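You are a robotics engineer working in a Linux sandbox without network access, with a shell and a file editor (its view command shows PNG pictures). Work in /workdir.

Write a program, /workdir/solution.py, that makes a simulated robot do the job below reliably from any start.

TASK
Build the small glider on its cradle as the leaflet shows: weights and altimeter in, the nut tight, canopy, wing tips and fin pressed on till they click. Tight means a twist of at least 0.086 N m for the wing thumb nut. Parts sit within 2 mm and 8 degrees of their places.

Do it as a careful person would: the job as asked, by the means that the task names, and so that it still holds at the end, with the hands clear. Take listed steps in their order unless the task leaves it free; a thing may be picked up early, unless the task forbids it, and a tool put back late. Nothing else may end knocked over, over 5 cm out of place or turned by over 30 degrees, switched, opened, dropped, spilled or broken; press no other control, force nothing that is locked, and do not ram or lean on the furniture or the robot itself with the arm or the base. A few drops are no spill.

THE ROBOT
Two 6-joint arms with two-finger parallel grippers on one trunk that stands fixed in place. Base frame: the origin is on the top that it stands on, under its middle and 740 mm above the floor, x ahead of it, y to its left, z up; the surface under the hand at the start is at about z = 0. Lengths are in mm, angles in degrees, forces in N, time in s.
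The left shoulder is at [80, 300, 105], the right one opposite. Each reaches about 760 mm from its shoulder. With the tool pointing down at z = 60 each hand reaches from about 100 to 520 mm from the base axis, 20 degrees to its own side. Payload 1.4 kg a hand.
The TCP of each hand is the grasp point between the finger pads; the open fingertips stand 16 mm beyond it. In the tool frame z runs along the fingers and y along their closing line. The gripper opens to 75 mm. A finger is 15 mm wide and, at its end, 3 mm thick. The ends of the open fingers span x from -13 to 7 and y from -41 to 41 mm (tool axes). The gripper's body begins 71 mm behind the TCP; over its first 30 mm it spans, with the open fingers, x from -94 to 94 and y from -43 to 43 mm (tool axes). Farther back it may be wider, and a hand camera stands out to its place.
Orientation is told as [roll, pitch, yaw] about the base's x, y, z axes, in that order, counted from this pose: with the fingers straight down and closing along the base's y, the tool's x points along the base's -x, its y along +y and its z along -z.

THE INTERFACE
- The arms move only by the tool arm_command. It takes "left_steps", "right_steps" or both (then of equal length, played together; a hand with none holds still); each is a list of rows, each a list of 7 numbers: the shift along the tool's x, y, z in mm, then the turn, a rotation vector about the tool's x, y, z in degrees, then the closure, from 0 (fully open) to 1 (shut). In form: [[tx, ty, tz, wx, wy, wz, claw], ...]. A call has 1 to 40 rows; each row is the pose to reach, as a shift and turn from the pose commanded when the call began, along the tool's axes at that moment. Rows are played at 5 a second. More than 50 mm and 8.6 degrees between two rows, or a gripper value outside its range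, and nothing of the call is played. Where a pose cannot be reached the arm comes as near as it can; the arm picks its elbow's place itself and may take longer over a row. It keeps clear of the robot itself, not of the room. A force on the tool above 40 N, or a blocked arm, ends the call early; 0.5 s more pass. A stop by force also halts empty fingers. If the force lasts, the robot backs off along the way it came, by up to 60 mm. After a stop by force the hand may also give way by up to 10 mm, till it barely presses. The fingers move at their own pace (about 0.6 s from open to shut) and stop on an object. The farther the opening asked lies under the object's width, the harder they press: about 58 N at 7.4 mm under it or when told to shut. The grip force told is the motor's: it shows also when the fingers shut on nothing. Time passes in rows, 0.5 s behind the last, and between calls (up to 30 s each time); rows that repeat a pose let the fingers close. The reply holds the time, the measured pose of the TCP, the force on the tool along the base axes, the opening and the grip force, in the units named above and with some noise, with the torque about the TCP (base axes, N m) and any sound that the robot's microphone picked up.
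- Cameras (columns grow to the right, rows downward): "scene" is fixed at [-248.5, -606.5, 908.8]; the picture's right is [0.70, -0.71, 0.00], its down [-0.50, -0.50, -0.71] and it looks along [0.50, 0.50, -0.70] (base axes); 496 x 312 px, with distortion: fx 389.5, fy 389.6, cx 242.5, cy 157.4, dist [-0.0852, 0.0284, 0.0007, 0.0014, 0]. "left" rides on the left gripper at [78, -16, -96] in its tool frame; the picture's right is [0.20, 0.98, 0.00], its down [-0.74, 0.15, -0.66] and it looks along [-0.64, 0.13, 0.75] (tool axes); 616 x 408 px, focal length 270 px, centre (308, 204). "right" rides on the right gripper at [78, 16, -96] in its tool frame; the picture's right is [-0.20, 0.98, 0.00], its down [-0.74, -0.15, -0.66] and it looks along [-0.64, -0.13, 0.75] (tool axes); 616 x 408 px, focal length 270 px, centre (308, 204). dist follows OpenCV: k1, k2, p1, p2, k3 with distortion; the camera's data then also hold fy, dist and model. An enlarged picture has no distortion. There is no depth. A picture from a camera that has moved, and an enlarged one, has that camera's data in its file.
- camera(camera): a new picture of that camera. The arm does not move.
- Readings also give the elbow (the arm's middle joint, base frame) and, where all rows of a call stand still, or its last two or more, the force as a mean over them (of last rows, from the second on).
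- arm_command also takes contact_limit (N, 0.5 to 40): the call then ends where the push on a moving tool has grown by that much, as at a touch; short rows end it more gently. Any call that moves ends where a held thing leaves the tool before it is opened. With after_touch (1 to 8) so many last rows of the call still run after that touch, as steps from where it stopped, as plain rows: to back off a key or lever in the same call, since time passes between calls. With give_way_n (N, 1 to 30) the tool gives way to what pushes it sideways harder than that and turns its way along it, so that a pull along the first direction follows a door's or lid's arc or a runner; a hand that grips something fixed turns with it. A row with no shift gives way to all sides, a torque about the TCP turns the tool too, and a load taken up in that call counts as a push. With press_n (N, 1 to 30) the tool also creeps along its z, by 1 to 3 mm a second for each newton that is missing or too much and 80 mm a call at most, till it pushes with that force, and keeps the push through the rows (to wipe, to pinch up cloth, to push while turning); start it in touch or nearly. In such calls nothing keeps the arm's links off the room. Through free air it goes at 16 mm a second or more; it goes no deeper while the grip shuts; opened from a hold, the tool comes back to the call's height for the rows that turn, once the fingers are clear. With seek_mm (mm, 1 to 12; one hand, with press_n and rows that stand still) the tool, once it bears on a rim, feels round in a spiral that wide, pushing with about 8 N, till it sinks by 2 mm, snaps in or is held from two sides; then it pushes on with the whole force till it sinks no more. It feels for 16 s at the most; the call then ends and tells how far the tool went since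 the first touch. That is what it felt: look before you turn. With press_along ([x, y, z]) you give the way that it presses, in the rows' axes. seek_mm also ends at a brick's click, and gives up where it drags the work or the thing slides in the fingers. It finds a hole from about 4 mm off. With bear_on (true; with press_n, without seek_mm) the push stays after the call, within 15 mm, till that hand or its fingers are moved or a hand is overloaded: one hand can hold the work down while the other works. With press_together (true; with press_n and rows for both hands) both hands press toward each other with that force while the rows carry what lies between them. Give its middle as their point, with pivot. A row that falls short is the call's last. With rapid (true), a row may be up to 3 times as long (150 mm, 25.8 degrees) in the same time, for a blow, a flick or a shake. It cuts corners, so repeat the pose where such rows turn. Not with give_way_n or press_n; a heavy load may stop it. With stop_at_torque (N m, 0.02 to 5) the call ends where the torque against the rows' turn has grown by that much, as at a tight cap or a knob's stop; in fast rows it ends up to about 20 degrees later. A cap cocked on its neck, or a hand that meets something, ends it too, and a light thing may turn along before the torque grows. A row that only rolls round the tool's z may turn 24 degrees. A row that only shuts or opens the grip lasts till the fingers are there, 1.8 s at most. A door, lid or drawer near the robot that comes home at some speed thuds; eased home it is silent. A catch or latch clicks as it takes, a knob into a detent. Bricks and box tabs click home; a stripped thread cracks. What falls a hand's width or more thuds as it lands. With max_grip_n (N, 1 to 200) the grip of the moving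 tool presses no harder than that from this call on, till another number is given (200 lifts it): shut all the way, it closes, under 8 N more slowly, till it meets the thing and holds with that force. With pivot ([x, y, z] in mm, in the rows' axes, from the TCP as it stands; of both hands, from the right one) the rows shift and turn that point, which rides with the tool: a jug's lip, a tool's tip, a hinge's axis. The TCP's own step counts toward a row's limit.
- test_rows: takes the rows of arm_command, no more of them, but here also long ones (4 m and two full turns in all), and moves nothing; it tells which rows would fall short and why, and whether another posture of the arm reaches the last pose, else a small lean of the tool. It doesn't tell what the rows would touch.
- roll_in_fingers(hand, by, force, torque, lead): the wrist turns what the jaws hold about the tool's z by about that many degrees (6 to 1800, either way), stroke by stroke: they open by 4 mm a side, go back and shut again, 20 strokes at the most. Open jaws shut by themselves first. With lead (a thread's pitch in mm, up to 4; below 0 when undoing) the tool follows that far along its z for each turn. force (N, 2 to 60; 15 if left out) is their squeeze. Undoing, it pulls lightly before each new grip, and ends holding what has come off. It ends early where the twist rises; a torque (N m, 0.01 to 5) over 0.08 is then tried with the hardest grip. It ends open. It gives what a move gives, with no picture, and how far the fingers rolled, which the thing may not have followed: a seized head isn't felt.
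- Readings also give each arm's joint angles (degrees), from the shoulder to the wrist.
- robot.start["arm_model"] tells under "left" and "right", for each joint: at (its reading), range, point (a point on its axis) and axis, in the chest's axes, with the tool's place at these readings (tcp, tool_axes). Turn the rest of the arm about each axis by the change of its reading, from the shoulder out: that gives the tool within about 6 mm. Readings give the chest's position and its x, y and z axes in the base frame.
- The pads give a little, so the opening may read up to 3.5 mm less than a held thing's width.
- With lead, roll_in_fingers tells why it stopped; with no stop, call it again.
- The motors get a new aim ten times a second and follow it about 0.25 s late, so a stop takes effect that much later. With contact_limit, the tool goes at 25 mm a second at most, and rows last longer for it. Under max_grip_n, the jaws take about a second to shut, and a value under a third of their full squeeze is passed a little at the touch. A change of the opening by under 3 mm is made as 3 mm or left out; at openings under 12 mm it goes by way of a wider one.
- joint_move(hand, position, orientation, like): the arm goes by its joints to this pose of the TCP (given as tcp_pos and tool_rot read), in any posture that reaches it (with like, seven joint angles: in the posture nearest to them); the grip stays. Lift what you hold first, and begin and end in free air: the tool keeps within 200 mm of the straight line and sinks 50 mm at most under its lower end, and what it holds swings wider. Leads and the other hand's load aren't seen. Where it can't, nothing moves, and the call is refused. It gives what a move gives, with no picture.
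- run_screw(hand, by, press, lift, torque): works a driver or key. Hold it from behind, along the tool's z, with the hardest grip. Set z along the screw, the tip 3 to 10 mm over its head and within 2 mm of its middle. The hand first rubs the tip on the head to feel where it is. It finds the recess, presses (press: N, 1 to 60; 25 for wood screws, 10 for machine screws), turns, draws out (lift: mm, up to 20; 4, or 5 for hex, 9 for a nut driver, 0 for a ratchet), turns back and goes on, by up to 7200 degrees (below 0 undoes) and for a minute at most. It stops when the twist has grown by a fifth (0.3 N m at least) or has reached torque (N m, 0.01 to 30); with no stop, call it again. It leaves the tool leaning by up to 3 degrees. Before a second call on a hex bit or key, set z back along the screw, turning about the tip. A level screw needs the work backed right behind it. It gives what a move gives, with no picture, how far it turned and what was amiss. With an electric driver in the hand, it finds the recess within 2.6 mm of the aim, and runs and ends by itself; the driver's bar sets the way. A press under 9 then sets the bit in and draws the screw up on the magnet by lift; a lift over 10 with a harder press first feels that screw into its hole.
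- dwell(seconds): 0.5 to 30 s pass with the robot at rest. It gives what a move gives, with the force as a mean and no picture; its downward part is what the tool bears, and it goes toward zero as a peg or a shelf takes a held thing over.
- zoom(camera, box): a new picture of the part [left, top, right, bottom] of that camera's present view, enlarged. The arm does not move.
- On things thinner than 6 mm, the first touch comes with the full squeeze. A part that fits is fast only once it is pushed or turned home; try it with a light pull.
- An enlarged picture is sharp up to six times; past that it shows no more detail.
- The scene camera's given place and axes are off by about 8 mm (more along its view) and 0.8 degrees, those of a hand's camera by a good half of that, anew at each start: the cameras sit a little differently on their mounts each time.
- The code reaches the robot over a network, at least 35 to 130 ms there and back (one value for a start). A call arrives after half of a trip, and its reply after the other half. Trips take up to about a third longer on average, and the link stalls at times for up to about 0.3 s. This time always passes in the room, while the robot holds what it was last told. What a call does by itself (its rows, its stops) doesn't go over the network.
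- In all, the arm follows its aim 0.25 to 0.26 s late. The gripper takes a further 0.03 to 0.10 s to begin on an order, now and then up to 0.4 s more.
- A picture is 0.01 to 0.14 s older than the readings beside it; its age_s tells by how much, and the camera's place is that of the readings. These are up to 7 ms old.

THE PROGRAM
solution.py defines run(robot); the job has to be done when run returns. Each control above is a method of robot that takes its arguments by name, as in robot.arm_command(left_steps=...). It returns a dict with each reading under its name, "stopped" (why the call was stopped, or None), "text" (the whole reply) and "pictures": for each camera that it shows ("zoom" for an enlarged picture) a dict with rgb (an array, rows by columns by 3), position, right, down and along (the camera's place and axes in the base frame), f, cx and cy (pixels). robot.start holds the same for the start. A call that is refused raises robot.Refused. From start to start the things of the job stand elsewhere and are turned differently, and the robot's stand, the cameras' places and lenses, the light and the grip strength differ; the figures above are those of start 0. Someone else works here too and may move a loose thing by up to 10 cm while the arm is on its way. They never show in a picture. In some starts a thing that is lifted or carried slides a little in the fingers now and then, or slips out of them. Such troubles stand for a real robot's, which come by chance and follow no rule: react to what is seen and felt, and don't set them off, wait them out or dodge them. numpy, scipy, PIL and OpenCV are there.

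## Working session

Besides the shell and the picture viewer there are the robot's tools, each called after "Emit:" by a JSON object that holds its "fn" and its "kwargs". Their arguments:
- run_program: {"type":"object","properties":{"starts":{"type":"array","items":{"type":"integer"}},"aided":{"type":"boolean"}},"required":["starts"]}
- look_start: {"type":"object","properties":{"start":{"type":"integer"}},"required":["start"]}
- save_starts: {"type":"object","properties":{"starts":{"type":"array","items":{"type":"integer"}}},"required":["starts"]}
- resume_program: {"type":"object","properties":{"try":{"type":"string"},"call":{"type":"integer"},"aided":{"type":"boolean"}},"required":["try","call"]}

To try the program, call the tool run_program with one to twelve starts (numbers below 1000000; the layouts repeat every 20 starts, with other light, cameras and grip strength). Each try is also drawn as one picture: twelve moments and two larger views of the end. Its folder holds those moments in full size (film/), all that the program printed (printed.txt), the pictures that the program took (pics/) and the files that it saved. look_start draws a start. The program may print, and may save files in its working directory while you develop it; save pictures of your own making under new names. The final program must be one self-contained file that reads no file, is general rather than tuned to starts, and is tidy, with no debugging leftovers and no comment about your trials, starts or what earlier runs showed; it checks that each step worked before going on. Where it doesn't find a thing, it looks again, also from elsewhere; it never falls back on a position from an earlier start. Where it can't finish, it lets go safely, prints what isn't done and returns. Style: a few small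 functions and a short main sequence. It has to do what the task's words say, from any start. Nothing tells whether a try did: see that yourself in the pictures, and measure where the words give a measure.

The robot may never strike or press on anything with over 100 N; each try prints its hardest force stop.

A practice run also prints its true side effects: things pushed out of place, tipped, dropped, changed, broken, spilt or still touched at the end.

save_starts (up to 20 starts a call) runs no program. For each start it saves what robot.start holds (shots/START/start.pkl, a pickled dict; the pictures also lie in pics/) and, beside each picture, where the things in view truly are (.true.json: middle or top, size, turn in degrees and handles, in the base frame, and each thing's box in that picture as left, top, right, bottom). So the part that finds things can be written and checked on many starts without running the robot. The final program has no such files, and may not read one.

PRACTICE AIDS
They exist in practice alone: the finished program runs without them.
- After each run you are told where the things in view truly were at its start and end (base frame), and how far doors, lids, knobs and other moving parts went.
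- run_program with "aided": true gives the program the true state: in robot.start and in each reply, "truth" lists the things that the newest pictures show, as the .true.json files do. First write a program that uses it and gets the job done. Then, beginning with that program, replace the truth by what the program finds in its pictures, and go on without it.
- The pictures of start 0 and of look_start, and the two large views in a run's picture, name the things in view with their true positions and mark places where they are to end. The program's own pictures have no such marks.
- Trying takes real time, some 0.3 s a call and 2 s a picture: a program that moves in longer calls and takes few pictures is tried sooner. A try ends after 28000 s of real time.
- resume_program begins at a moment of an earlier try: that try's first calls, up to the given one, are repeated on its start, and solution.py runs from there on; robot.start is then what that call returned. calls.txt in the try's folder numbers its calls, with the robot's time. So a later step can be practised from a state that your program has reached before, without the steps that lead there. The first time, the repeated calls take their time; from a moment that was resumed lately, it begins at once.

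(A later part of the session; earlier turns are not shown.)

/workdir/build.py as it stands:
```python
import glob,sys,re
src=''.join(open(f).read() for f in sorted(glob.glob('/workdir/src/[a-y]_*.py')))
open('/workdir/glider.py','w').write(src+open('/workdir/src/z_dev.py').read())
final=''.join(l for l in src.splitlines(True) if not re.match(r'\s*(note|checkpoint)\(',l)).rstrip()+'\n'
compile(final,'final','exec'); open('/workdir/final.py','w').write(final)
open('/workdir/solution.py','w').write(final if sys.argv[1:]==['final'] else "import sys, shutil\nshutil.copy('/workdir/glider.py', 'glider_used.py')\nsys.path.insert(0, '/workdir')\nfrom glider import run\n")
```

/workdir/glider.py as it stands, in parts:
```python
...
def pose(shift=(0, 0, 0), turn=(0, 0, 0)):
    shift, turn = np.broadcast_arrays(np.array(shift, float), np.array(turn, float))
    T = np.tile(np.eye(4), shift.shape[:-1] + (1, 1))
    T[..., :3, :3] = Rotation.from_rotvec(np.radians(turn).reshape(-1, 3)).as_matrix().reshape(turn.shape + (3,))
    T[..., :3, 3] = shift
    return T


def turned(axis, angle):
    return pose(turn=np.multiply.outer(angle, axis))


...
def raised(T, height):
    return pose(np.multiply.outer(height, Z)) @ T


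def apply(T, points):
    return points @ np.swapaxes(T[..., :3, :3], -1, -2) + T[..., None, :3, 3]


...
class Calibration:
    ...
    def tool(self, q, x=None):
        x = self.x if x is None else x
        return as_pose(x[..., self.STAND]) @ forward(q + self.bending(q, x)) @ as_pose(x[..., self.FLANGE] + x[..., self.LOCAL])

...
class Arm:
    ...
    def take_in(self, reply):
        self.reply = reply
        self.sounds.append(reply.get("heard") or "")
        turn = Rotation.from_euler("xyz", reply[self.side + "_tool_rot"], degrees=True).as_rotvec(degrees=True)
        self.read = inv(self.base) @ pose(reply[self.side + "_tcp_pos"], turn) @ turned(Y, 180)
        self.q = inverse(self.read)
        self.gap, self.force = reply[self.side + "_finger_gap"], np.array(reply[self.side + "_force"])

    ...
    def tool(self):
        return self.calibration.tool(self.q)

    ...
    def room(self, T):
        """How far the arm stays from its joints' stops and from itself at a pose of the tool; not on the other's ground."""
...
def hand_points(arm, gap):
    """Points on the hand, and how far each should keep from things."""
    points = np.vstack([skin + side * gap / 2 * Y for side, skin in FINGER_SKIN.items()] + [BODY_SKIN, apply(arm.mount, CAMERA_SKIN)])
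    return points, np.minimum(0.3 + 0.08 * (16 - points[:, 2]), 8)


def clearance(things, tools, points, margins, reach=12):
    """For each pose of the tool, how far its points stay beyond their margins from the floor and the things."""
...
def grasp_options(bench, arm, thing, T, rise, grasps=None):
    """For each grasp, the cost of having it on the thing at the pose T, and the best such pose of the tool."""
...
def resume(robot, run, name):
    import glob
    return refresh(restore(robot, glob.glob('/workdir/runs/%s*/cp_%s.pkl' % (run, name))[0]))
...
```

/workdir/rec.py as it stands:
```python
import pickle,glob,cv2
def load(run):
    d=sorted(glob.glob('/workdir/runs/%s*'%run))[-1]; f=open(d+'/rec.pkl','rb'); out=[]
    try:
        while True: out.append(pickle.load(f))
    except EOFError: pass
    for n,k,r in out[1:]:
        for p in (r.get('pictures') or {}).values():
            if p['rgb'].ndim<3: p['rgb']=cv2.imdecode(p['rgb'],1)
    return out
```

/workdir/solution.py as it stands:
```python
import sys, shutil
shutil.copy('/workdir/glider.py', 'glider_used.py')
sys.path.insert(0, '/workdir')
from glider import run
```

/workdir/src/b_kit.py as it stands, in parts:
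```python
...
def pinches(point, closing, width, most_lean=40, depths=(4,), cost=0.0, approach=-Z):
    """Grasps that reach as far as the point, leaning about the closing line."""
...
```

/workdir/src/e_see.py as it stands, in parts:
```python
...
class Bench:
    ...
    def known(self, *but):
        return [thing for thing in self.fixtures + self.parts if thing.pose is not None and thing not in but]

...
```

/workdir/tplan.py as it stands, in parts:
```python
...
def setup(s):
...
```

Emit:
{"fn": "resume_program", "kwargs": {"try": "034_start25", "call": 415}}

```text
start 25: the program ran to its end; ended at 714 s after 44 calls; force stops 0; side effects: rig nut is still touched; picture: runs/036_start25/film.png
truly, at the start (base frame, mm): altimeter middle [396.0, 64.0, 22.0], turned 160.0 degrees; yellow wing middle [493.0, -265.0, 29.0], turned -90.0 degrees; black wing washer middle [278.0, -110.0, 22.0], turned -90.0 degrees; tailplane middle [473.0, 220.0, 25.0], turned -90.0 degrees; teal canopy middle [273.0, 189.0, 20.0], turned 98.0 degrees; wing thumb nut middle [543.0, 43.0, 16.0], turned 171.0 degrees; green wing tip middle [348.0, 372.0, 38.0], turned -90.0 degrees; red wing tip middle [348.0, -387.0, 38.0], turned -90.0 degrees; orange fin middle [281.0, -270.0, 53.0], turned -90.0 degrees; small glider leaflet middle [639.0, 315.0, 142.0], turned -90.0 degrees; glider rigging board middle [473.0, 30.0, 37.0], turned -90.0 degrees; white fuselage middle [413.0, 0.0, 65.0], turned -90.0 degrees; red terry cloth middle [327.0, -597.0, 20.0], its own corners [[317.0, -571.0, 3.0], [431.0, -572.0, 3.0], [440.0, -600.0, 3.0], [245.0, -530.0, 3.0]], 26% lying open; orange t-shirt middle [572.0, -590.0, 35.0], its own corners (two of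 the hem, then the upper outer ends) [[491.0, -585.0, 2.0], [567.0, -567.0, 1.0], [588.0, -688.0, 1.0], [511.0, -517.0, 3.0]], the middle of its top edge [664.0, -643.0, 2.0], 17% lying open
truly, at the end (base frame, mm): yellow wing middle [372.0, 0.0, 80.0], turned -90.0 degrees; black wing washer middle [378.0, 0.0, 84.0], turned -32.0 degrees; tailplane middle [473.0, 220.0, 25.0], turned -90.0 degrees; teal canopy middle [300.0, 0.0, 63.0], turned -90.0 degrees; wing thumb nut middle [382.0, -9.0, 113.0], turned 143.0 degrees; green wing tip middle [348.0, 371.0, 38.0], turned -90.0 degrees; red wing tip middle [348.0, -387.0, 38.0], turned -90.0 degrees; orange fin middle [281.0, -270.0, 53.0], turned -90.0 degrees; white fuselage middle [413.0, 0.0, 65.0], turned -90.0 degrees; glider rigging board middle [473.0, 30.0, 37.0], turned -90.0 degrees; red terry cloth middle [327.0, -597.0, 20.0], its own corners [[317.0, -571.0, 3.0], [431.0, -572.0, 3.0], [440.0, -600.0, 3.0], [245.0, -530.0, 3.0]], 26% lying open; small glider leaflet middle [640.0, 316.0, 142.0], turned -90.0 degrees; orange t-shirt middle [572.0, -590.0, 35.0], its own corners (two of the hem, then the upper outer ends) [[491.0, -585.0, 2.0], [567.0, -567.0, 1.0], [588.0, -688.0, 1.0], [511.0, -517.0, 3.0]], the middle of its top edge [664.0, -643.0, 2.0], 17% lying open; grey sock middle [261.0, -770.0, 29.0], its own corners (two of the hem, then the upper outer ends) [[235.0, -806.0, 5.0], [290.0, -754.0, 9.0], [248.0, -735.0, 10.0], [293.0, -729.0, 10.0]], the middle of its top edge [259.0, -809.0, 35.0], 21% lying open
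end
Not done: nut, green wing tip, red wing tip, tailplane, fin
real 159 s, cpu 5 s
```

```bash
cd /workdir; grep -v "hover\|look\|REPLY" runs/036_start25/log.txt | cut -c1-400; cat > t.py <<'E'
import rec,numpy as np
from glider import *
d=rec.load('036'); 
class R: start={}
b=resume(R(),'034_start25','p6_4'); a=b.arms[0]
for n,k,r in d[1:]:
    if n=='arm_command': a.take_in(r)
T=a.tool@a.grip; print(apply(T,np.array([[0,0,6.5]]))+[413,0,0])
E
python t.py
```

```text
[415] travel left 6 -1.4
[429]    dip above 3.4 [-0.3  0.6 -3.4  0.4  0.7  0. ] [ 0.3  0.  -0.7] [ 0.   -0.63 -0.07 -0.06 -0.07 -0.05]
[430]    dip above -1.0 [-1.3  0.5  1.   0.1  0.3 -0. ] [-2.1  1.1 -1.3] [-0.06  0.33 -0.06  0.09 -0.03 -0.05]
[430] before [ 1.25 -0.47  9.51 -0.08 -0.3   0.03]
[431] SEEK ['clock: 654.0', 'the left tool went since the first touch: [1.0, -3.8, -3.9]'] [ 2.5 -0.4  8.5] [  0.2   5.9 -12.5  16.4  -1.6   0.5]
[433] after [ 5.68 -9.93  6.29 -6.57 -7.42 -0.5 ]
[434] jumped [  4.17 -10.28   3.56  -6.47  -7.35  -0.67] [ 0.2 -0.9 -0.6]
[440]    dip above 6.4 [-0.3 -0.2 -6.4  0.3  1.2 -0.1] [0.  0.6 1.1] [ 0.13  0.32 -0.24  0.07  0.3   0.01]
[441]    dip above 1.3 [-0.6 -0.3 -1.3 -0.1  0.6 -0.1] [-1.3  0.9  0.6] [ 0.11  0.6  -0.12 -0.02  0.28 -0.03]
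[442]    dip above -0.2 [-0.5 -0.5  0.2 -0.2  0.5 -0.2] [-1.1  0.4 -1.1] [ 0.1   0.76 -0.27  0.09  0.3   0.03]
[442] before [ 0.49  0.51 10.31  0.24 -0.48  0.19]
[443] SEEK ['clock: 681.8', 'the left tool went since the first touch: [2.8, -1.8, -4.4]'] [ 0.6  2.8 10. ] [-0.5  4.4 -9.6 12.8 -2.4  0.3]
[445] after [ 5.66 -6.77  5.78 -5.66 -4.93 -0.27]
[446] jumped [ 6.28 -7.7   7.95 -6.18 -5.08 -0.24] [-0.4  1.   0.5]
[452]    dip above 8.3 [-0.1 -0.2 -8.3  1.1  0.9 -0.2] [-1.5  1.3 -0.6] [-0.15  0.41 -0.22  0.07 -0.36  0.15]
[453]    dip above 1.2 [ 0.2 -0.3 -1.2  0.6 -0.  -0.2] [-1.2  0.7 -1.1] [-0.15  0.71 -0.3   0.08 -0.43  0.19]
[454]    dip above -0.2 [ 0.2 -0.2  0.2  0.5 -0.2 -0.2] [-0.4  0.9  0.4] [-0.15  0.77 -0.27  0.07 -0.44  0.16]
[454] before [-0.17  0.21 10.3  -0.45  0.18  0.18]
[455] SEEK ['clock: 709.9', 'the left tool went since the first touch: [-1.1, -1.6, -3.9]'] [ 1.6 -2.6  7.2] [ -0.9   7.  -13.8  16.7  -2.8  -1.3]
[457] after [ 3.59 -6.3   6.19 -7.34 -7.75 -1.81]
[458] jumped [ 4.   -8.04  8.57 -7.89 -7.99 -1.93] [-1.6  1.2 -0.1]
[[383.32  -4.47 113.7 ]]
```

```bash
cd /workdir; rm exp.py; : > resume.txt; python build.py; cat > t.py <<'E'
from tplan import *
b,F=setup(5); nut=b.nut; a=b.arms[0]
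for p in b.parts[:6]: p.pose=p.goal
print(nut.pose[:3,3])
for lean in (30,35,40,45,50,55,60):
  row=[]
  for yaw in range(-100,21,10):
    g=[g for g in pinches(3*Z,Y,24,60) if abs(np.degrees(np.arccos(-g.tool[2,2]))-lean)<1]
    T=np.array([pose(nut.pose[:3,3])@turned(Z,yaw+k)@x.tool for x in g for k in (0,180)])
    T=T[(T[:,:2,2]@[np.cos(np.radians(yaw)),np.sin(np.radians(yaw))])>0]
    r=np.minimum(a.room(T),a.room(raised(T,30))); T=T[r.argmax()][None]
    cs={t.name:clearance([t],T,*hand_points(a,32),6)[0] for t in b.known(nut)}
    w=min(cs,key=cs.get)
    row.append('%3d/%4.1f%s'%(r.max(),cs[w],w[:2]) if r.max()>0 else '    --    ')
  print(lean,' '.join(row))
E
python t.py
```

```text
[130.    43.     8.96]
30     --      10/-37.1le   7/-8.7le  21/-4.6bo  28/-6.8bo  33/-8.9bo  36/-6.8bo  37/-8.2bo  37/-8.6bo  35/-10.3bo  31/-14.3fu  24/-15.9fu  14/-17.9fu
35     --      11/-35.1le  22/-9.9le  33/-4.5bo  40/-5.6bo  45/-7.5bo  47/-7.0bo  48/-7.7bo  48/-8.0bo  46/-10.2bo  42/-15.6fu  36/-17.3fu  27/-12.9fu
40   2/-52.7le  14/-17.0le  31/-11.5le  42/-3.8le  49/-4.8bo  54/-6.2bo  57/-8.0bo  58/-6.8bo  58/-8.2bo  55/-9.0bo  51/-15.6fu  45/-14.1fu  36/-20.2fu
45   7/-7.7bo  22/-19.7le  39/-15.9le  50/-8.8ta  57/-8.8ta  62/-5.1bo  65/-6.9bo  66/-6.4bo  66/-7.9bo  64/-8.8bo  59/-13.7fu  53/-18.5fu  44/-20.1fu
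50  10/-18.1bo  29/-5.6bo  45/-5.6bo  51/-5.6bo  59/-5.6bo  67/-5.6bo  73/-5.6bo  74/-5.6bo  73/-5.6bo  71/-5.6bo  62/-5.6bo  54/-5.6bo  47/-5.6bo
55  12/-28.5bo  35/-19.7bo  40/-19.7bo  47/-19.7bo  56/-19.7bo  65/-19.7bo  70/-19.7bo  69/-19.7bo  69/-19.7bo  69/-19.7bo  59/-19.7bo  50/-19.7bo  43/-19.7bo
60  13/-38.6bo  31/-33.8bo  36/-33.8bo  44/-33.8bo  53/-33.8bo  63/-33.8bo  64/-33.8bo  63/-33.8bo  64/-33.8bo  66/-33.8bo  57/-33.8bo  47/-33.8bo  39/-33.8bo
```

```bash
cd /workdir; cat > t.py <<'E'
from tplan import *
b,F=setup(5); nut=b.nut; a=b.arms[0]
for p in b.parts[:6]: p.pose=p.goal
for lean in (10,15,20,25,30,35):
  row=[]
  for yaw in range(-100,-39,5):
    T=pose(nut.pose[:3,3]+3*Z)@turned(Z,yaw)@pose(4*Z)@turned(Y,180-lean)@pose((0.6,0,-12))
    T=T[None]; r=np.minimum(a.room(T),a.room(raised(T,30)))
    pts,m=hand_points(a,29)
    cs={t.name:clearance([t],T,pts,m*0.4,6)[0] for t in b.known(nut)}
    w=min(cs,key=cs.get)
    row.append('%3d/%4.1f%s'%(r.max(),cs[w],w[:2]) if r.max()>0 else '    --    ')
  print(lean,' '.join(row))
for s in range(20):
    b,F=setup(s); out=[]
    for p in b.parts:
        if p.pose is not None and p.name in ('front weight','rear weight','altimeter','canopy','nut'):
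            out.append('%s %.1f'%(p.name[:4],min((grasp_options(b,a,p,p.pose,30)[0]+[g.cost for g in p.grasps]).min() for a in b.arms)))
    print(s,out)
E
python t.py
```

```text
10     --         --         --         --         --         --         --         --         --         --         --         --         --    
15     --         --         --         --         --         --         --         --         --         --         --         --         --    
20     --         --         --         --         --         --         --         --         --         --         --         --         --    
25     --         --         --         --         --         --       1/-4.4bo   8/-5.5bo  13/-6.5bo  16/-7.4bo  19/-6.2bo  20/-5.2bo  22/-6.3bo
30     --         --         --         --       9/-3.9le  16/-1.5bo  22/-2.7bo  26/-4.0bo  29/-5.1bo  32/-6.1bo  34/-6.9bo  35/-5.5bo  37/-4.7bo
35     --         --       1/-10.8le  15/-7.0le  23/-6.1le  28/-5.1le  33/-1.4bo  37/-2.4bo  40/-3.6bo  43/-4.7bo  45/-5.6bo  47/-6.4bo  48/-5.1bo
0 ['fron -0.0', 'rear -0.0', 'alti 0.0', 'cano 0.0', 'nut 0.3']
1 ['alti 1.1', 'cano 0.0', 'nut 0.3']
2 ['fron 5.5', 'rear -0.0', 'alti 1.0', 'cano 0.0', 'nut 0.7']
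3 ['alti 0.0', 'cano 0.2', 'nut 0.5']
4 ['alti 0.0', 'cano 0.0', 'nut 1.1']
5 ['fron -0.0', 'alti 0.0', 'cano 0.0', 'nut 12.6']
6 ['fron 17.4', 'alti 1.9', 'cano -0.0', 'nut 0.3']
7 ['alti 0.0', 'cano 0.0', 'nut 0.3']
8 ['alti 0.0', 'cano 0.0', 'nut 0.3']
9 ['alti 0.8', 'cano 0.0', 'nut 0.3']
10 ['fron -0.0', 'rear -0.0', 'alti 0.0', 'cano 0.0']
11 ['alti 1.1', 'cano -0.0', 'nut 0.3']
12 ['alti 0.0', 'cano 0.0', 'nut 0.3']
13 ['cano 0.0', 'nut 0.3']
14 ['fron 0.0', 'rear 5.5', 'alti 1.0', 'cano 0.0', 'nut 0.4']
15 ['alti 0.0', 'cano 0.0']
16 ['fron -0.0', 'rear -0.0', 'alti -0.0', 'cano 0.0', 'nut 0.5']
17 ['fron -0.0', 'rear -0.0', 'alti 0.0', 'cano 2.0', 'nut 0.3']
18 ['fron -0.0', 'alti 0.0', 'cano 0.0', 'nut 0.3']
19 ['fron 0.0', 'alti 3.2', 'cano 0.0', 'nut 0.3']
```

```bash
cd /workdir && ls && wc -l src/*.py && cat src/a_geom.py src/b_kit.py
```

```text
__pycache__
arm0.py
ba.pkl
ba.py
ba2.py
build.py
dev.py
e.py
ed.py
ff.py
final.py
fingerP.pkl
fr.py
g.py
glider.py
kin.py
lg.py
mc.py
model0.py
old
pf.py
pics
rec.py
rect.py
resume.txt
rp.py
runs
sc.py
sc2.py
sheet.py
shots
show.py
solution.py
src
start0
t.py
tab.py
tplan.py
vis.py
  208 src/a_geom.py
  226 src/b_kit.py
  173 src/c_pic.py
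  194 src/d_arm.py
  207 src/e_see.py
  136 src/f_plan.py
  129 src/g_move.py
  298 src/h_skills.py
  112 src/i_main.py
   85 src/z_dev.py
 1768 total
"""Builds the small glider on its cradle, guided by the two hand cameras.

Lengths are in mm and angles in degrees. Poses are 4x4 matrices in the frame of the rigging board: its origin lies on
the table under the middle of the fuselage, x runs to the tail and z up. A step is a shift and a rotation vector.
"""
import itertools
from dataclasses import dataclass

import cv2
import numpy as np
from numpy.linalg import inv, norm
from scipy.linalg import block_diag
from scipy.spatial import ConvexHull
from scipy.spatial.transform import Rotation

X, Y, Z = np.eye(3)
STILL = np.zeros(6)


class Setback(Exception):
    """Something did not go as planned; the step has to be taken up again."""


# ------------------------------------------------------------------------------------------------------------- poses

def unit(v):
    return v / np.maximum(norm(v, axis=-1, keepdims=True), 1e-12)


def pose(shift=(0, 0, 0), turn=(0, 0, 0)):
    shift, turn = np.broadcast_arrays(np.array(shift, float), np.array(turn, float))
    T = np.tile(np.eye(4), shift.shape[:-1] + (1, 1))
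    T[..., :3, :3] = Rotation.from_rotvec(np.radians(turn).reshape(-1, 3)).as_matrix().reshape(turn.shape + (3,))
    T[..., :3, 3] = shift
    return T


def turned(axis, angle):
    return pose(turn=np.multiply.outer(angle, axis))


def frame(origin, x, y, z):
    T = pose(origin)
    T[:3, :3] = Rotation.from_matrix(np.transpose([x, y, z])).as_matrix()
    return T


def raised(T, height):
    return pose(np.multiply.outer(height, Z)) @ T


def apply(T, points):
    return points @ np.swapaxes(T[..., :3, :3], -1, -2) + T[..., None, :3, 3]


def nudged(T, step):
    """The pose after a step along the outer axes, turned about its own origin."""
    out = pose(turn=step[..., 3:]) @ T
    out[..., :3, 3] = T[..., :3, 3] + step[..., :3]
    return out


def step_between(A, B):
    R = B[..., :3, :3] @ np.swapaxes(A[..., :3, :3], -1, -2)
    turn = np.degrees(Rotation.from_matrix(R.reshape(-1, 3, 3)).as_rotvec()).reshape(R.shape[:-1])
    return np.concatenate([B[..., :3, 3] - A[..., :3, 3], turn], -1)


def off_line(point, a, b):
    """The distance from the stretch between a and b."""
    share = np.clip(((point - a) * (b - a)).sum(-1) / ((b - a) ** 2).sum(-1), 0, 1)
    return norm(point - a - share[..., None] * (b - a), axis=-1)


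def spread(shift, turn):
    return np.repeat([shift, turn], 3).astype(float)


# ------------------------------------------------------------------------------------------------------------ shapes

HUES = dict(red=(0, 13, 0.4), orange=(19, 13, 0.5), brass=(62, 34, 0.3), tan=(33, 16, 0.25), yellow=(50, 14, 0.4),
            green=(120, 25, 0.3), teal=(176, 16, 0.25), blue=(220, 22, 0.3))  # hue, half width, least saturation
COLOURS = ["line", "plain", "printed", "dark", *HUES]


class Solid:
    """The convex hull of some points, grown by a fillet. Only the edges of exact solids are matched in pictures."""

    def __init__(self, points, colour, fillet=0.0, exact=True):
        self.points, self.colour, self.fillet = np.array(points, float), colour, fillet
        hull = ConvexHull(self.points)
        normals = hull.equations[:, :3]
        self.planes = np.unique(hull.equations.round(5), axis=0) - [0, 0, 0, fillet]
        self.edges = [(*np.delete(face, k), normals[i], normals[j])
                      for i, face in enumerate(hull.simplices) for k, j in enumerate(hull.neighbors[i])
                      if i < j and normals[i] @ normals[j] < 0.99995]
        self.exact = exact
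        self.low, self.high = self.points.min(0) - fillet, self.points.max(0) + fillet
        self.corners = self.points + 0.8 * fillet * np.sign(self.points - (self.low + self.high) / 2)
        self.faces = hull.simplices

    def skin(self, spacing):
        """Points all over the surface."""
        points = [self.corners]
        for face in self.corners[self.faces]:
            n = int(np.ptp(face, axis=0).max() / spacing) + 1
            points.append(np.array([(i, j, n - i - j) for i in range(n + 1) for j in range(n + 1 - i)]) @ face / n)
        points = np.vstack(points)
        return points[np.unique((points / spacing).round(), axis=0, return_index=True)[1]]


class Mark:
    """A line on an upper face: the rim of a hole or a change of colour."""
    colour, fillet, exact, planes = "line", 0.0, True, None

    def __init__(self, points, closed=True):
        self.points = np.array(points, float)
        self.edges = [(i, (i + 1) % len(points), Z, Z) for i in range(len(points) - (not closed))]


class Shape:
    def __init__(self, pieces):
        rows = [(p.points[a], p.points[b], n, m, p.fillet, COLOURS.index(p.colour), p.exact)
                for p in pieces for a, b, n, m in p.edges]
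        self.a, self.b, self.n1, self.n2, self.fillet, self.colour, self.exact = map(np.array, zip(*rows))
        self.crease = (((self.n1 * self.n2).sum(1) < 0.8) & (self.fillet < 0.9)) | (self.colour == 0)
        self.solids = [p for p in pieces if p.planes is not None]
        self.corners = np.vstack([p.corners for p in self.solids])
        self.low, self.high = self.corners.min(0), self.corners.max(0)
        self.middle = (self.low + self.high) / 2

    def skin(self, spacing):
        return np.vstack([solid.skin(spacing) for solid in self.solids])

    def distance(self, points, reach):
        """How far the points lie outside the shape, up to the reach."""
        out = np.full(points.shape[:-1], float(reach))
        near = ((points > self.low - reach) & (points < self.high + reach)).all(-1)
        points, found = points[near], out[near]
        for solid in self.solids if len(points) else ():
            i = np.flatnonzero(((points > solid.low - reach) & (points < solid.high + reach)).all(1))
            found[i] = np.minimum(found[i], (points[i] @ solid.planes[:, :3].T + solid.planes[:, 3]).max(1))
        out[near] = found
        return out

    def hides(self, eye, points, margin):
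        """Which points lie behind the shape, grown by the margin, as seen from the eye."""
        hidden = np.zeros(len(points), bool)
        lengths, rays = norm(points - eye, axis=1), unit(points - eye)
        to = np.array([(p.low + p.high) / 2 for p in self.solids]) - eye
        radii = np.array([norm(p.high - p.low) / 2 for p in self.solids]) + 2 * abs(margin)
        along = rays @ to.T
        near = ((to ** 2).sum(1) - along ** 2 < radii ** 2) & (along - radii < lengths[:, None])
        for k in np.flatnonzero(near.any(0)):
            i, planes = np.flatnonzero(near[:, k] & ~hidden), self.solids[k].planes
            slope = rays[i] @ planes[:, :3].T
            growth = margin - 0.45 * self.solids[k].fillet
            t = -(planes[:, :3] @ eye + planes[:, 3] - growth) / np.where(abs(slope) < 1e-9, 1e-9, slope)
            enter, leave = np.where(slope < 0, t, 0).max(1), np.where(slope < 0, np.inf, t).min(1)
            hidden[i] = enter < np.minimum(leave, lengths[i])
        return hidden

    def outline(self, eye, spacing):
        """Points along the edges that face the eye, about so many radians apart."""
        a, b = self.a, self.b
        ray = (a + b) / 2 - eye
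        facing1, facing2 = -(self.n1 * unit(ray)).sum(1), -(self.n2 * unit(ray)).sum(1)
        rim = (facing1 > 0) != (facing2 > 0)
        mirroring = (self.colour == COLOURS.index("teal")) & (np.maximum(facing1, facing2) < 0.3)
        shown = self.exact & ((rim & ~mirroring) | ((facing1 > 0) & self.crease))
        side = np.cross(b - a, ray)
        count = np.minimum(norm(side, axis=1) / (ray ** 2).sum(1) / spacing, 150) * shown
        total = np.cumsum(count)
        marks = np.arange(0.5, total[-1])
        e = np.searchsorted(total, marks)
        t = (total[e] - marks) / count[e]
        mean, side = unit(self.n1 + self.n2)[e], unit(side)[e]
        side *= np.sign((side * mean).sum(1) + 1e-9)[:, None]
        point = a[e] + t[:, None] * (b - a)[e] + self.fillet[e, None] * np.where(rim[e, None], side, mean)
        return dict(point=point, along=unit(b - a)[e], out=side, colour=self.colour[e], rim=rim[e])


def box(x, y, z, colour, fillet=0.3, exact=True):
    return Solid(list(itertools.product(*[(min(v) + fillet, max(v) - fillet) for v in (x, y, z)])), colour, fillet, exact)


def ring(x, y, z, radius, count=24):
    angles = np.arange(count) * 2 * np.pi / count
    return np.c_[x + radius * np.cos(angles), y + radius * np.sin(angles), np.full(count, z)]


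def drum(height, radius, colour, fillet=0.2):
    return Solid(np.r_[ring(0, 0, fillet, radius - fillet), ring(0, 0, height - fillet, radius - fillet)], colour, fillet)


def pin(x, y, foot, top, radius):
    levels = (foot, radius), (top - 1.1 * radius, radius), (top, 0.45 * radius)
    return Solid(np.vstack([ring(x, y, z, r, 12) for z, r in levels]), "plain")


def mirrored(points):
    return [(x, side * y, z) for x, y, z in points for side in (1, -1)]


def oblong(x, y, z):
    return Mark([(x[0], y[0], z), (x[1], y[0], z), (x[1], y[1], z), (x[0], y[1], z)])


# ----------------------------------------------------------------------------------------------------------- the kit

BOARD_X, BOARD_Y, BOARD_TOP = (-205, 325), (-470, 530), 9.0


def floor_height(points):
    x, y = points[..., 0], points[..., 1]
    return BOARD_TOP * ((x > BOARD_X[0]) & (x < BOARD_X[1]) & (y > BOARD_Y[0]) & (y < BOARD_Y[1]))


def board_shape():
    pieces = [box((-193.2, -181.1), (-11.9, 11.9), (9, 45.6), "blue"), box((181.4, 192.4), (-7.7, 7.7), (9, 55.7), "blue"),
              oblong(BOARD_X, BOARD_Y, BOARD_TOP), box((-156, -114), (-275, -265), (9, 19), "tan", exact=False),
              box((-142, -128), (-117, -103), (9, 19), "tan", exact=False)]
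    pieces += [box((x - 0.5, x + 0.5), BOARD_Y, (0, BOARD_TOP), "tan", exact=False) for x in BOARD_X]
    pieces += [box(BOARD_X, (y - 0.5, y + 0.5), (0, BOARD_TOP), "tan", exact=False) for y in BOARD_Y]
    for x, floor, top, inner in (((-144.3, -126.2), 34, 47, 15.6), ((-38.9, -20.8), 34, 47, 15.6), ((109.5, 127.7), 51, 58, 5.1)):
        pieces.append(box(x, (-29.85, 29.85), (9, floor), "blue"))
        pieces += [box(x, (side * inner, side * 29.85), (floor, top), "blue") for side in (1, -1)]
    for side, tip in ((1, 330.2), (-1, -345.2)):
        pieces += [box((-59.9, -20.2), (side * 152.1, side * 175.7), (9, 74), "blue"),
                   box((45, 115), -265 + side * np.array([105, 115]), (9, 23), "tan"),
                   box((25, 95), 220 + side * np.array([40, 50]), (9, 23), "tan"),
                   box((-87, -43), (tip - 8, tip + 8), (9, 19), "tan", exact=False),
                   box((-72, -46), tip + side * np.array([70, 78]), (9, 44), "tan", exact=False)]
    return Shape(pieces)


def leaflet_shape():
    return Shape([Solid([(x, y, z) for y in (105, 525) for x, z in ((130, 9), (322, 9), (255, 276), (235, 276))], "printed", exact=False)])


def mast_shape():
    return Shape([Solid(np.r_[ring(0, 0, 0, radius, 8), ring(0, 0, top, radius, 8)], "dark", exact=False) for radius, top in ((55, 25), (28, 700))])


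def fuselage_shape():
    body = [(-70.45, 12.5, 35.5), (-70.45, 12.5, 72.8), (-9.1, 12.5, 72.8), (-12.1, 12.5, 35.5), (28.15, 12.5, 49.35), (28.15, 12.5, 60.1)]
    nose = [(-154.5, 12.5, 35.5), (-154.5, 12.5, 59.5), (-178.5, 4.5, 48.5), (-178.5, 4.5, 44.5)]
    boom = np.r_[ring(54.6, 0, 29.6, 3.35, 16), ring(54.6, 0, 134.6, 3.35, 16)][:, ::-1]
    return Shape([box((-149.65, -76.6), (-10.56, 10.56), (52, 56), "tan", 0.7), oblong((-105.4, -82.8), (-6.2, 6.2), 56),
                  Mark(ring(-137.1, 0, 56, 6.35)), Mark(ring(-119.2, 0, 56, 6.35)),
                  box((-156, -69), (-14, 14), (34, 52), "plain", 1.5, exact=False),
                  Solid(mirrored(body), "plain", 1.5), Solid(mirrored(nose), "plain", 1.5, exact=False), Solid(boom, "dark"),
                  pin(-34, 0, 74.3, 95.25, 2.5), pin(-56, 0, 74.3, 81.35, 2), box((131.65, 180), (-9, 9), (57.1, 60.7), "dark"),
                  pin(143.6, 0, 60.7, 71.2, 2), pin(167.6, 0, 60.7, 71.2, 2)])


def wing_shape():
    profile = [(-29, 0), (-29, 1.9), (-22, 6.3), (-10, 7.45), (8, 5.95), (29, 0.8), (29, 0)]
    pieces = [box((-29, 29), (-16, 16), (0, 7.35), "plain"), Mark(ring(-16, 0, 7.35, 2.38)), Mark(ring(6, 0, 7.35, 2.87))]
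    for side in (1, -1):
        pieces += [Solid([(x, side * y, z) for x, z in profile for y in (16, 155.8)], "yellow"),
                   box((-29, 29), (side * 155.8, side * 180), (0, 4.2), "plain")]
        pieces += [pin(x, side * 168.1, 4.2, 11.4, 2) for x in (-13, 13)]
        pieces += [Mark([(x, side * y, z + 0.05) for x, z in profile[1:-1]], closed=False) for y in (100, 117.8)]
    return Shape(pieces)


def tip_shape(colour, side):
    root = [(-28, 1.75), (27.3, 1.75), (-25, 6.4), (-12, 9.55), (27.3, 2.95)]
    end = [(-8.1, 34), (25.4, 34), (-6.1, 36.85), (1.9, 38.75), (25.4, 35.2)]
    blade = [(x, side * y, z) for y, section in ((11.35, root), (94.9, end)) for x, z in section]
    return Shape([box((-28, 28), (-side * 11.5, side * 11.35), (0, 8.45), colour), Solid(blade, colour),
                  Mark(ring(13, 0, 8.45, 2.33)), Mark(ring(-13, 0, 8.45, 2.33))])


def tailplane_shape():
    plate = mirrored([(x, y, z) for x, y in ((-24, 9.9), (-4.1, 80), (24, 80)) for z in (0, 2.6)])
    return Shape([Solid(plate, "yellow"), Mark(ring(12, 0, 2.6, 2.3)), Mark(ring(-12, 0, 2.6, 2.3))])


def fin_shape():
    blade = mirrored([(-23.9, 1.43, 8.8), (23.7, 1.43, 8.8), (6.1, 1.43, 67.7), (28.75, 1.43, 67.7)])
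    return Shape([box((-24, 24), (-6.5, 6.5), (0, 8.8), "orange"), Solid(blade, "orange")])


def canopy_shape():
    profile = [(-39.15, 1.2), (39.15, 1.2), (-39.15, 8.15), (-34, 14.7), (-23, 17.15), (0, 18.8), (39.15, 19.85)]
    return Shape([Solid(mirrored([(x, 12.4, z) for x, z in profile]), "teal", 1.2)])


def nut_shape():
    wheel = np.vstack([ring(0, 0, z, radius) for z, radius in ((5, 11.15), (11.6, 11.15), (12.1, 10.55))])
    return Shape([Solid(wheel, "orange", 0.9), drum(4.2, 6.95, "orange"), Mark(ring(0, 0, 13, 2.8))])


def weight_shape():
    return Shape([Solid(np.vstack([ring(0, 0, z, r) for z, r in ((0, 4.9), (1, 5.9), (25, 5.9), (26, 4.9))]), "brass")])


def finger_shape(side):
    """A finger in the tool's frame, with its inner face at y = 0."""
    sections = [(16, -6.2, 5.2, 5.8, 2.5), (-12.5, -27.3, 7, 7.1, 6.6), (-49.3, -51, 8.7, 8.7, 20.2), (-66, -94, 2, 9.2, 25)]
    rings = [[(back, 0, z), (front, 0, z), (back, side * thick, z), (outer, side * thick, z)] for z, back, front, outer, thick in sections]
    shape = Shape([Solid(a + b, "dark", exact=k < 2) for k, (a, b) in enumerate(zip(rings, rings[1:]))])
    shape.crease[:] = False
    return shape


FINGERS = {side: finger_shape(side) for side in (1, -1)}
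HAND_BODY = Shape([box((-94, 10), (-45, 45), (-101, -68), "dark", exact=False),
                   box((-80, -8), (-36, 36), (-215, -101), "dark", exact=False)])


@dataclass
class Grasp:
    tool: np.ndarray  # the tool's pose in the thing's frame
    width: float
    cost: float


def pinches(point, closing, width, most_lean=40, depths=(4,), cost=0.0, approach=-Z):
    """Grasps that reach as far as the point, leaning about the closing line."""
    grasps = []
    for side, lean, depth in itertools.product((1, -1), range(-most_lean, most_lean + 1, 5), depths):
        back = depth * np.cos(np.radians(lean)) + 6 * abs(np.sin(np.radians(lean)))
        place = frame(point - back * approach, np.cross(side * closing, approach), side * closing, approach)
        price = cost + (lean / 25) ** 2 + (max(depths) - depth) / 3
        grasps.append(Grasp(place @ turned(Y, lean) @ pose((0.6, 0, depth - 16)), width, price))
    return grasps


@dataclass(eq=False)
class Thing:
    name: str
    shape: Shape
    pose: np.ndarray = None
    slack: np.ndarray = None  # how far it may have left that pose, as a step along its slack axes
    colour: str = None
    grasps: list = ()
    twins: np.ndarray = None  # the moves of its own frame that leave it looking the same
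    rests: list = ()  # the ways it can lie, as turns from upright
    seat: np.ndarray = None  # its place in the frame of the thing that carries it
    carrier: "Thing" = None
    entry: float = 0.0  # how far above its seat it first meets its hole or pins
    drop: float = 0.0  # how far above its seat it is let go
    aside: float = 0.0  # how far along x it keeps off its place on the way in
    deeper: float = 0.0  # how much lower than planned the fingers try to get
    tilts: tuple = (0,)  # how far its rear edge may be raised on the way in, for the arm to reach
    button: tuple = None  # where to push on it, if it has to click
    overhangs: bool = False  # a push on it would lift the glider's nose
    proud: float = 0.0  # how far above its seat it rests till it is screwed down
    heading: float = 0.0  # the turn of its slack axes about the vertical
    placed: bool = False
    done: bool = False
    sighting: tuple = None  # the last picture in which it was found

    def lying(self, rest, place, yaw):
        """Its pose when it lies on the board or the table with its middle over the place."""
        T = turned(Z, yaw) @ rest @ pose(-self.shape.middle)
        return pose((*place[:2], floor_height(place) - apply(T, self.shape.corners)[:, 2].min())) @ T

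    def yaws(self, rest, step):
        """The turns about the vertical that tell its ways of lying apart."""
        round_thing = len(self.twins) > 8 and abs(rest[2, 2]) > 0.9
        return range(0, 1 if round_thing else 180 if len(self.twins) > 1 else 360, step)

    @property
    def middle(self):
        return apply(self.pose, self.shape.middle[None])[0]

    @property
    def goal(self):
        return self.carrier.pose @ self.seat

    @property
    def firmness(self):
        """The inverse covariance of its pose."""
        axes = np.kron(np.eye(2), turned(Z, self.heading)[:3, :3])
        return axes / np.maximum(self.slack, 0.01) ** 2 @ axes.T

    def tilted(self, angle):
        """Its pose over the seat, tilted about its front edge."""
        front = pose(self.shape.low[0] * X)
        return self.goal @ front @ turned(Y, -angle) @ inv(front)


LYING = np.array([1.5, 1.5, 0.15, 0.2, 0.2, 3.0])
MOUNTED = np.array([0.6, 0.6, 0.3, 0.4, 0.2, 0.3])
SEATED = np.array([0.5, 0.5, 1.5, 1, 1, 2])
GRIPPED = np.array([1.2, 0.4, 0.15, 0.4, 0.4, 0.5])  # these three have y along the line on which the fingers close
HELD = np.array([0.35, 0.15, 0.7, 0.4, 1, 0.3])
SLID = np.array([4, 0.15, 4, 0.4, 10, 0.3])


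def twins(height, count, flips=True):
    turns = turned(Z, np.arange(count) * 360 / count)
    return np.concatenate([turns, turns @ pose((0, 0, height), 180 * X)]) if flips else turns


def make_kit():
    """The fixtures, and the parts in the leaflet's order. Parts that stand loose have no pose until they are found."""
    fuselage = Thing("fuselage", fuselage_shape(), pose(), MOUNTED)
    fixtures = [Thing("board", board_shape(), pose(), STILL), Thing("leaflet", leaflet_shape(), pose(), STILL), fuselage]
    upright, on_side, on_end, alone = pose(), turned(X, 90), turned(Y, 90), pose()[None]

    def part(name, colour, shape, grasps, seat, entry, home=None, carrier=fuselage, rests=(upright,), twins=alone, **more):
        home = None if home is None else pose(home)
        return Thing(name, shape, home, LYING, colour, grasps, twins, rests, pose(seat), carrier, entry, **more)

    def weight(name, x):
        grasps = pinches(15 * Z, Y, 12, 90, depths=(4, 1.5))
        return part(name, "brass", weight_shape(), grasps, (x, 0, 40), 16,
                    rests=(upright, on_end), twins=twins(26, 24), drop=5)

    def tip(colour, side, y):
        return part(colour + " wing tip", colour, tip_shape(colour, side), pinches(3.7 * Z, X, 56, 25),
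                    (0, side * 168.1, 4.2), 7.2, (-65.1, y, 19.1), wing, button=(0, 0, 8.45))

    altimeter = part("altimeter", "red", Shape([box((-11, 11), (-6, 6), (0, 26), "red", 1.2)]),
                     pinches(15 * Z, Y, 12, 55) + pinches(15 * Z, X, 22, 55, cost=1), (-94.1, 0, 40), 16,
                     rests=(upright, on_side, on_end), twins=twins(26, 2), drop=5)
    canopy = part("canopy", "teal", canopy_shape(), pinches(6 * Z, Y, 27.5), (-113.1, 0, 52), 22, aside=-2, button=(0, 0, 20))
    wing = part("wing", "yellow", wing_shape(), pinches(1.2 * Z, X, 58, 30), (-40, 0, 74.3), 21, (80, -265, 23), drop=1.5)
    washer = part("washer", "dark", Shape([drum(5.05, 11.05, "dark"), Mark(ring(0, 0, 5.05, 2.85))]),
                  pinches(0.2 * Z, Y, 22, 30), (-34, 0, 81.65), 13.6, (-135.1, -110, 19.05), twins=twins(5.05, 24), drop=2)
    nut = part("nut", "orange", nut_shape(), pinches(3 * Z, Y, 24, 45), (-34, 0, 86.7), 8.5, twins=twins(13, 36, False), drop=4, proud=4.8)
    tailplane = part("tailplane", "yellow", tailplane_shape(), pinches(0.3 * Z, X, 48, 45, depths=(1,)),
                     (155.6, 0, 60.7), 10.5, (60, 220, 23), drop=3.5, deeper=2, tilts=(0, 3, 6, 9), overhangs=True)
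    fin = part("fin", "orange", fin_shape(), pinches(18 * Z, Y, 2.9, 50) + pinches(2 * X + 36 * Z, Y, 2.9, 50, cost=1), (155.6, 0, 63.3), 7.9,
               (-135.1, -269.9, 19), button=(9, 0, 67.7), overhangs=True)
    return fixtures, [weight("front weight", -137.1), weight("rear weight", -119.2), altimeter, canopy, wing, washer, nut,
                      tip("green", 1, 330.2), tip("red", -1, -345.2), tailplane, fin]
```

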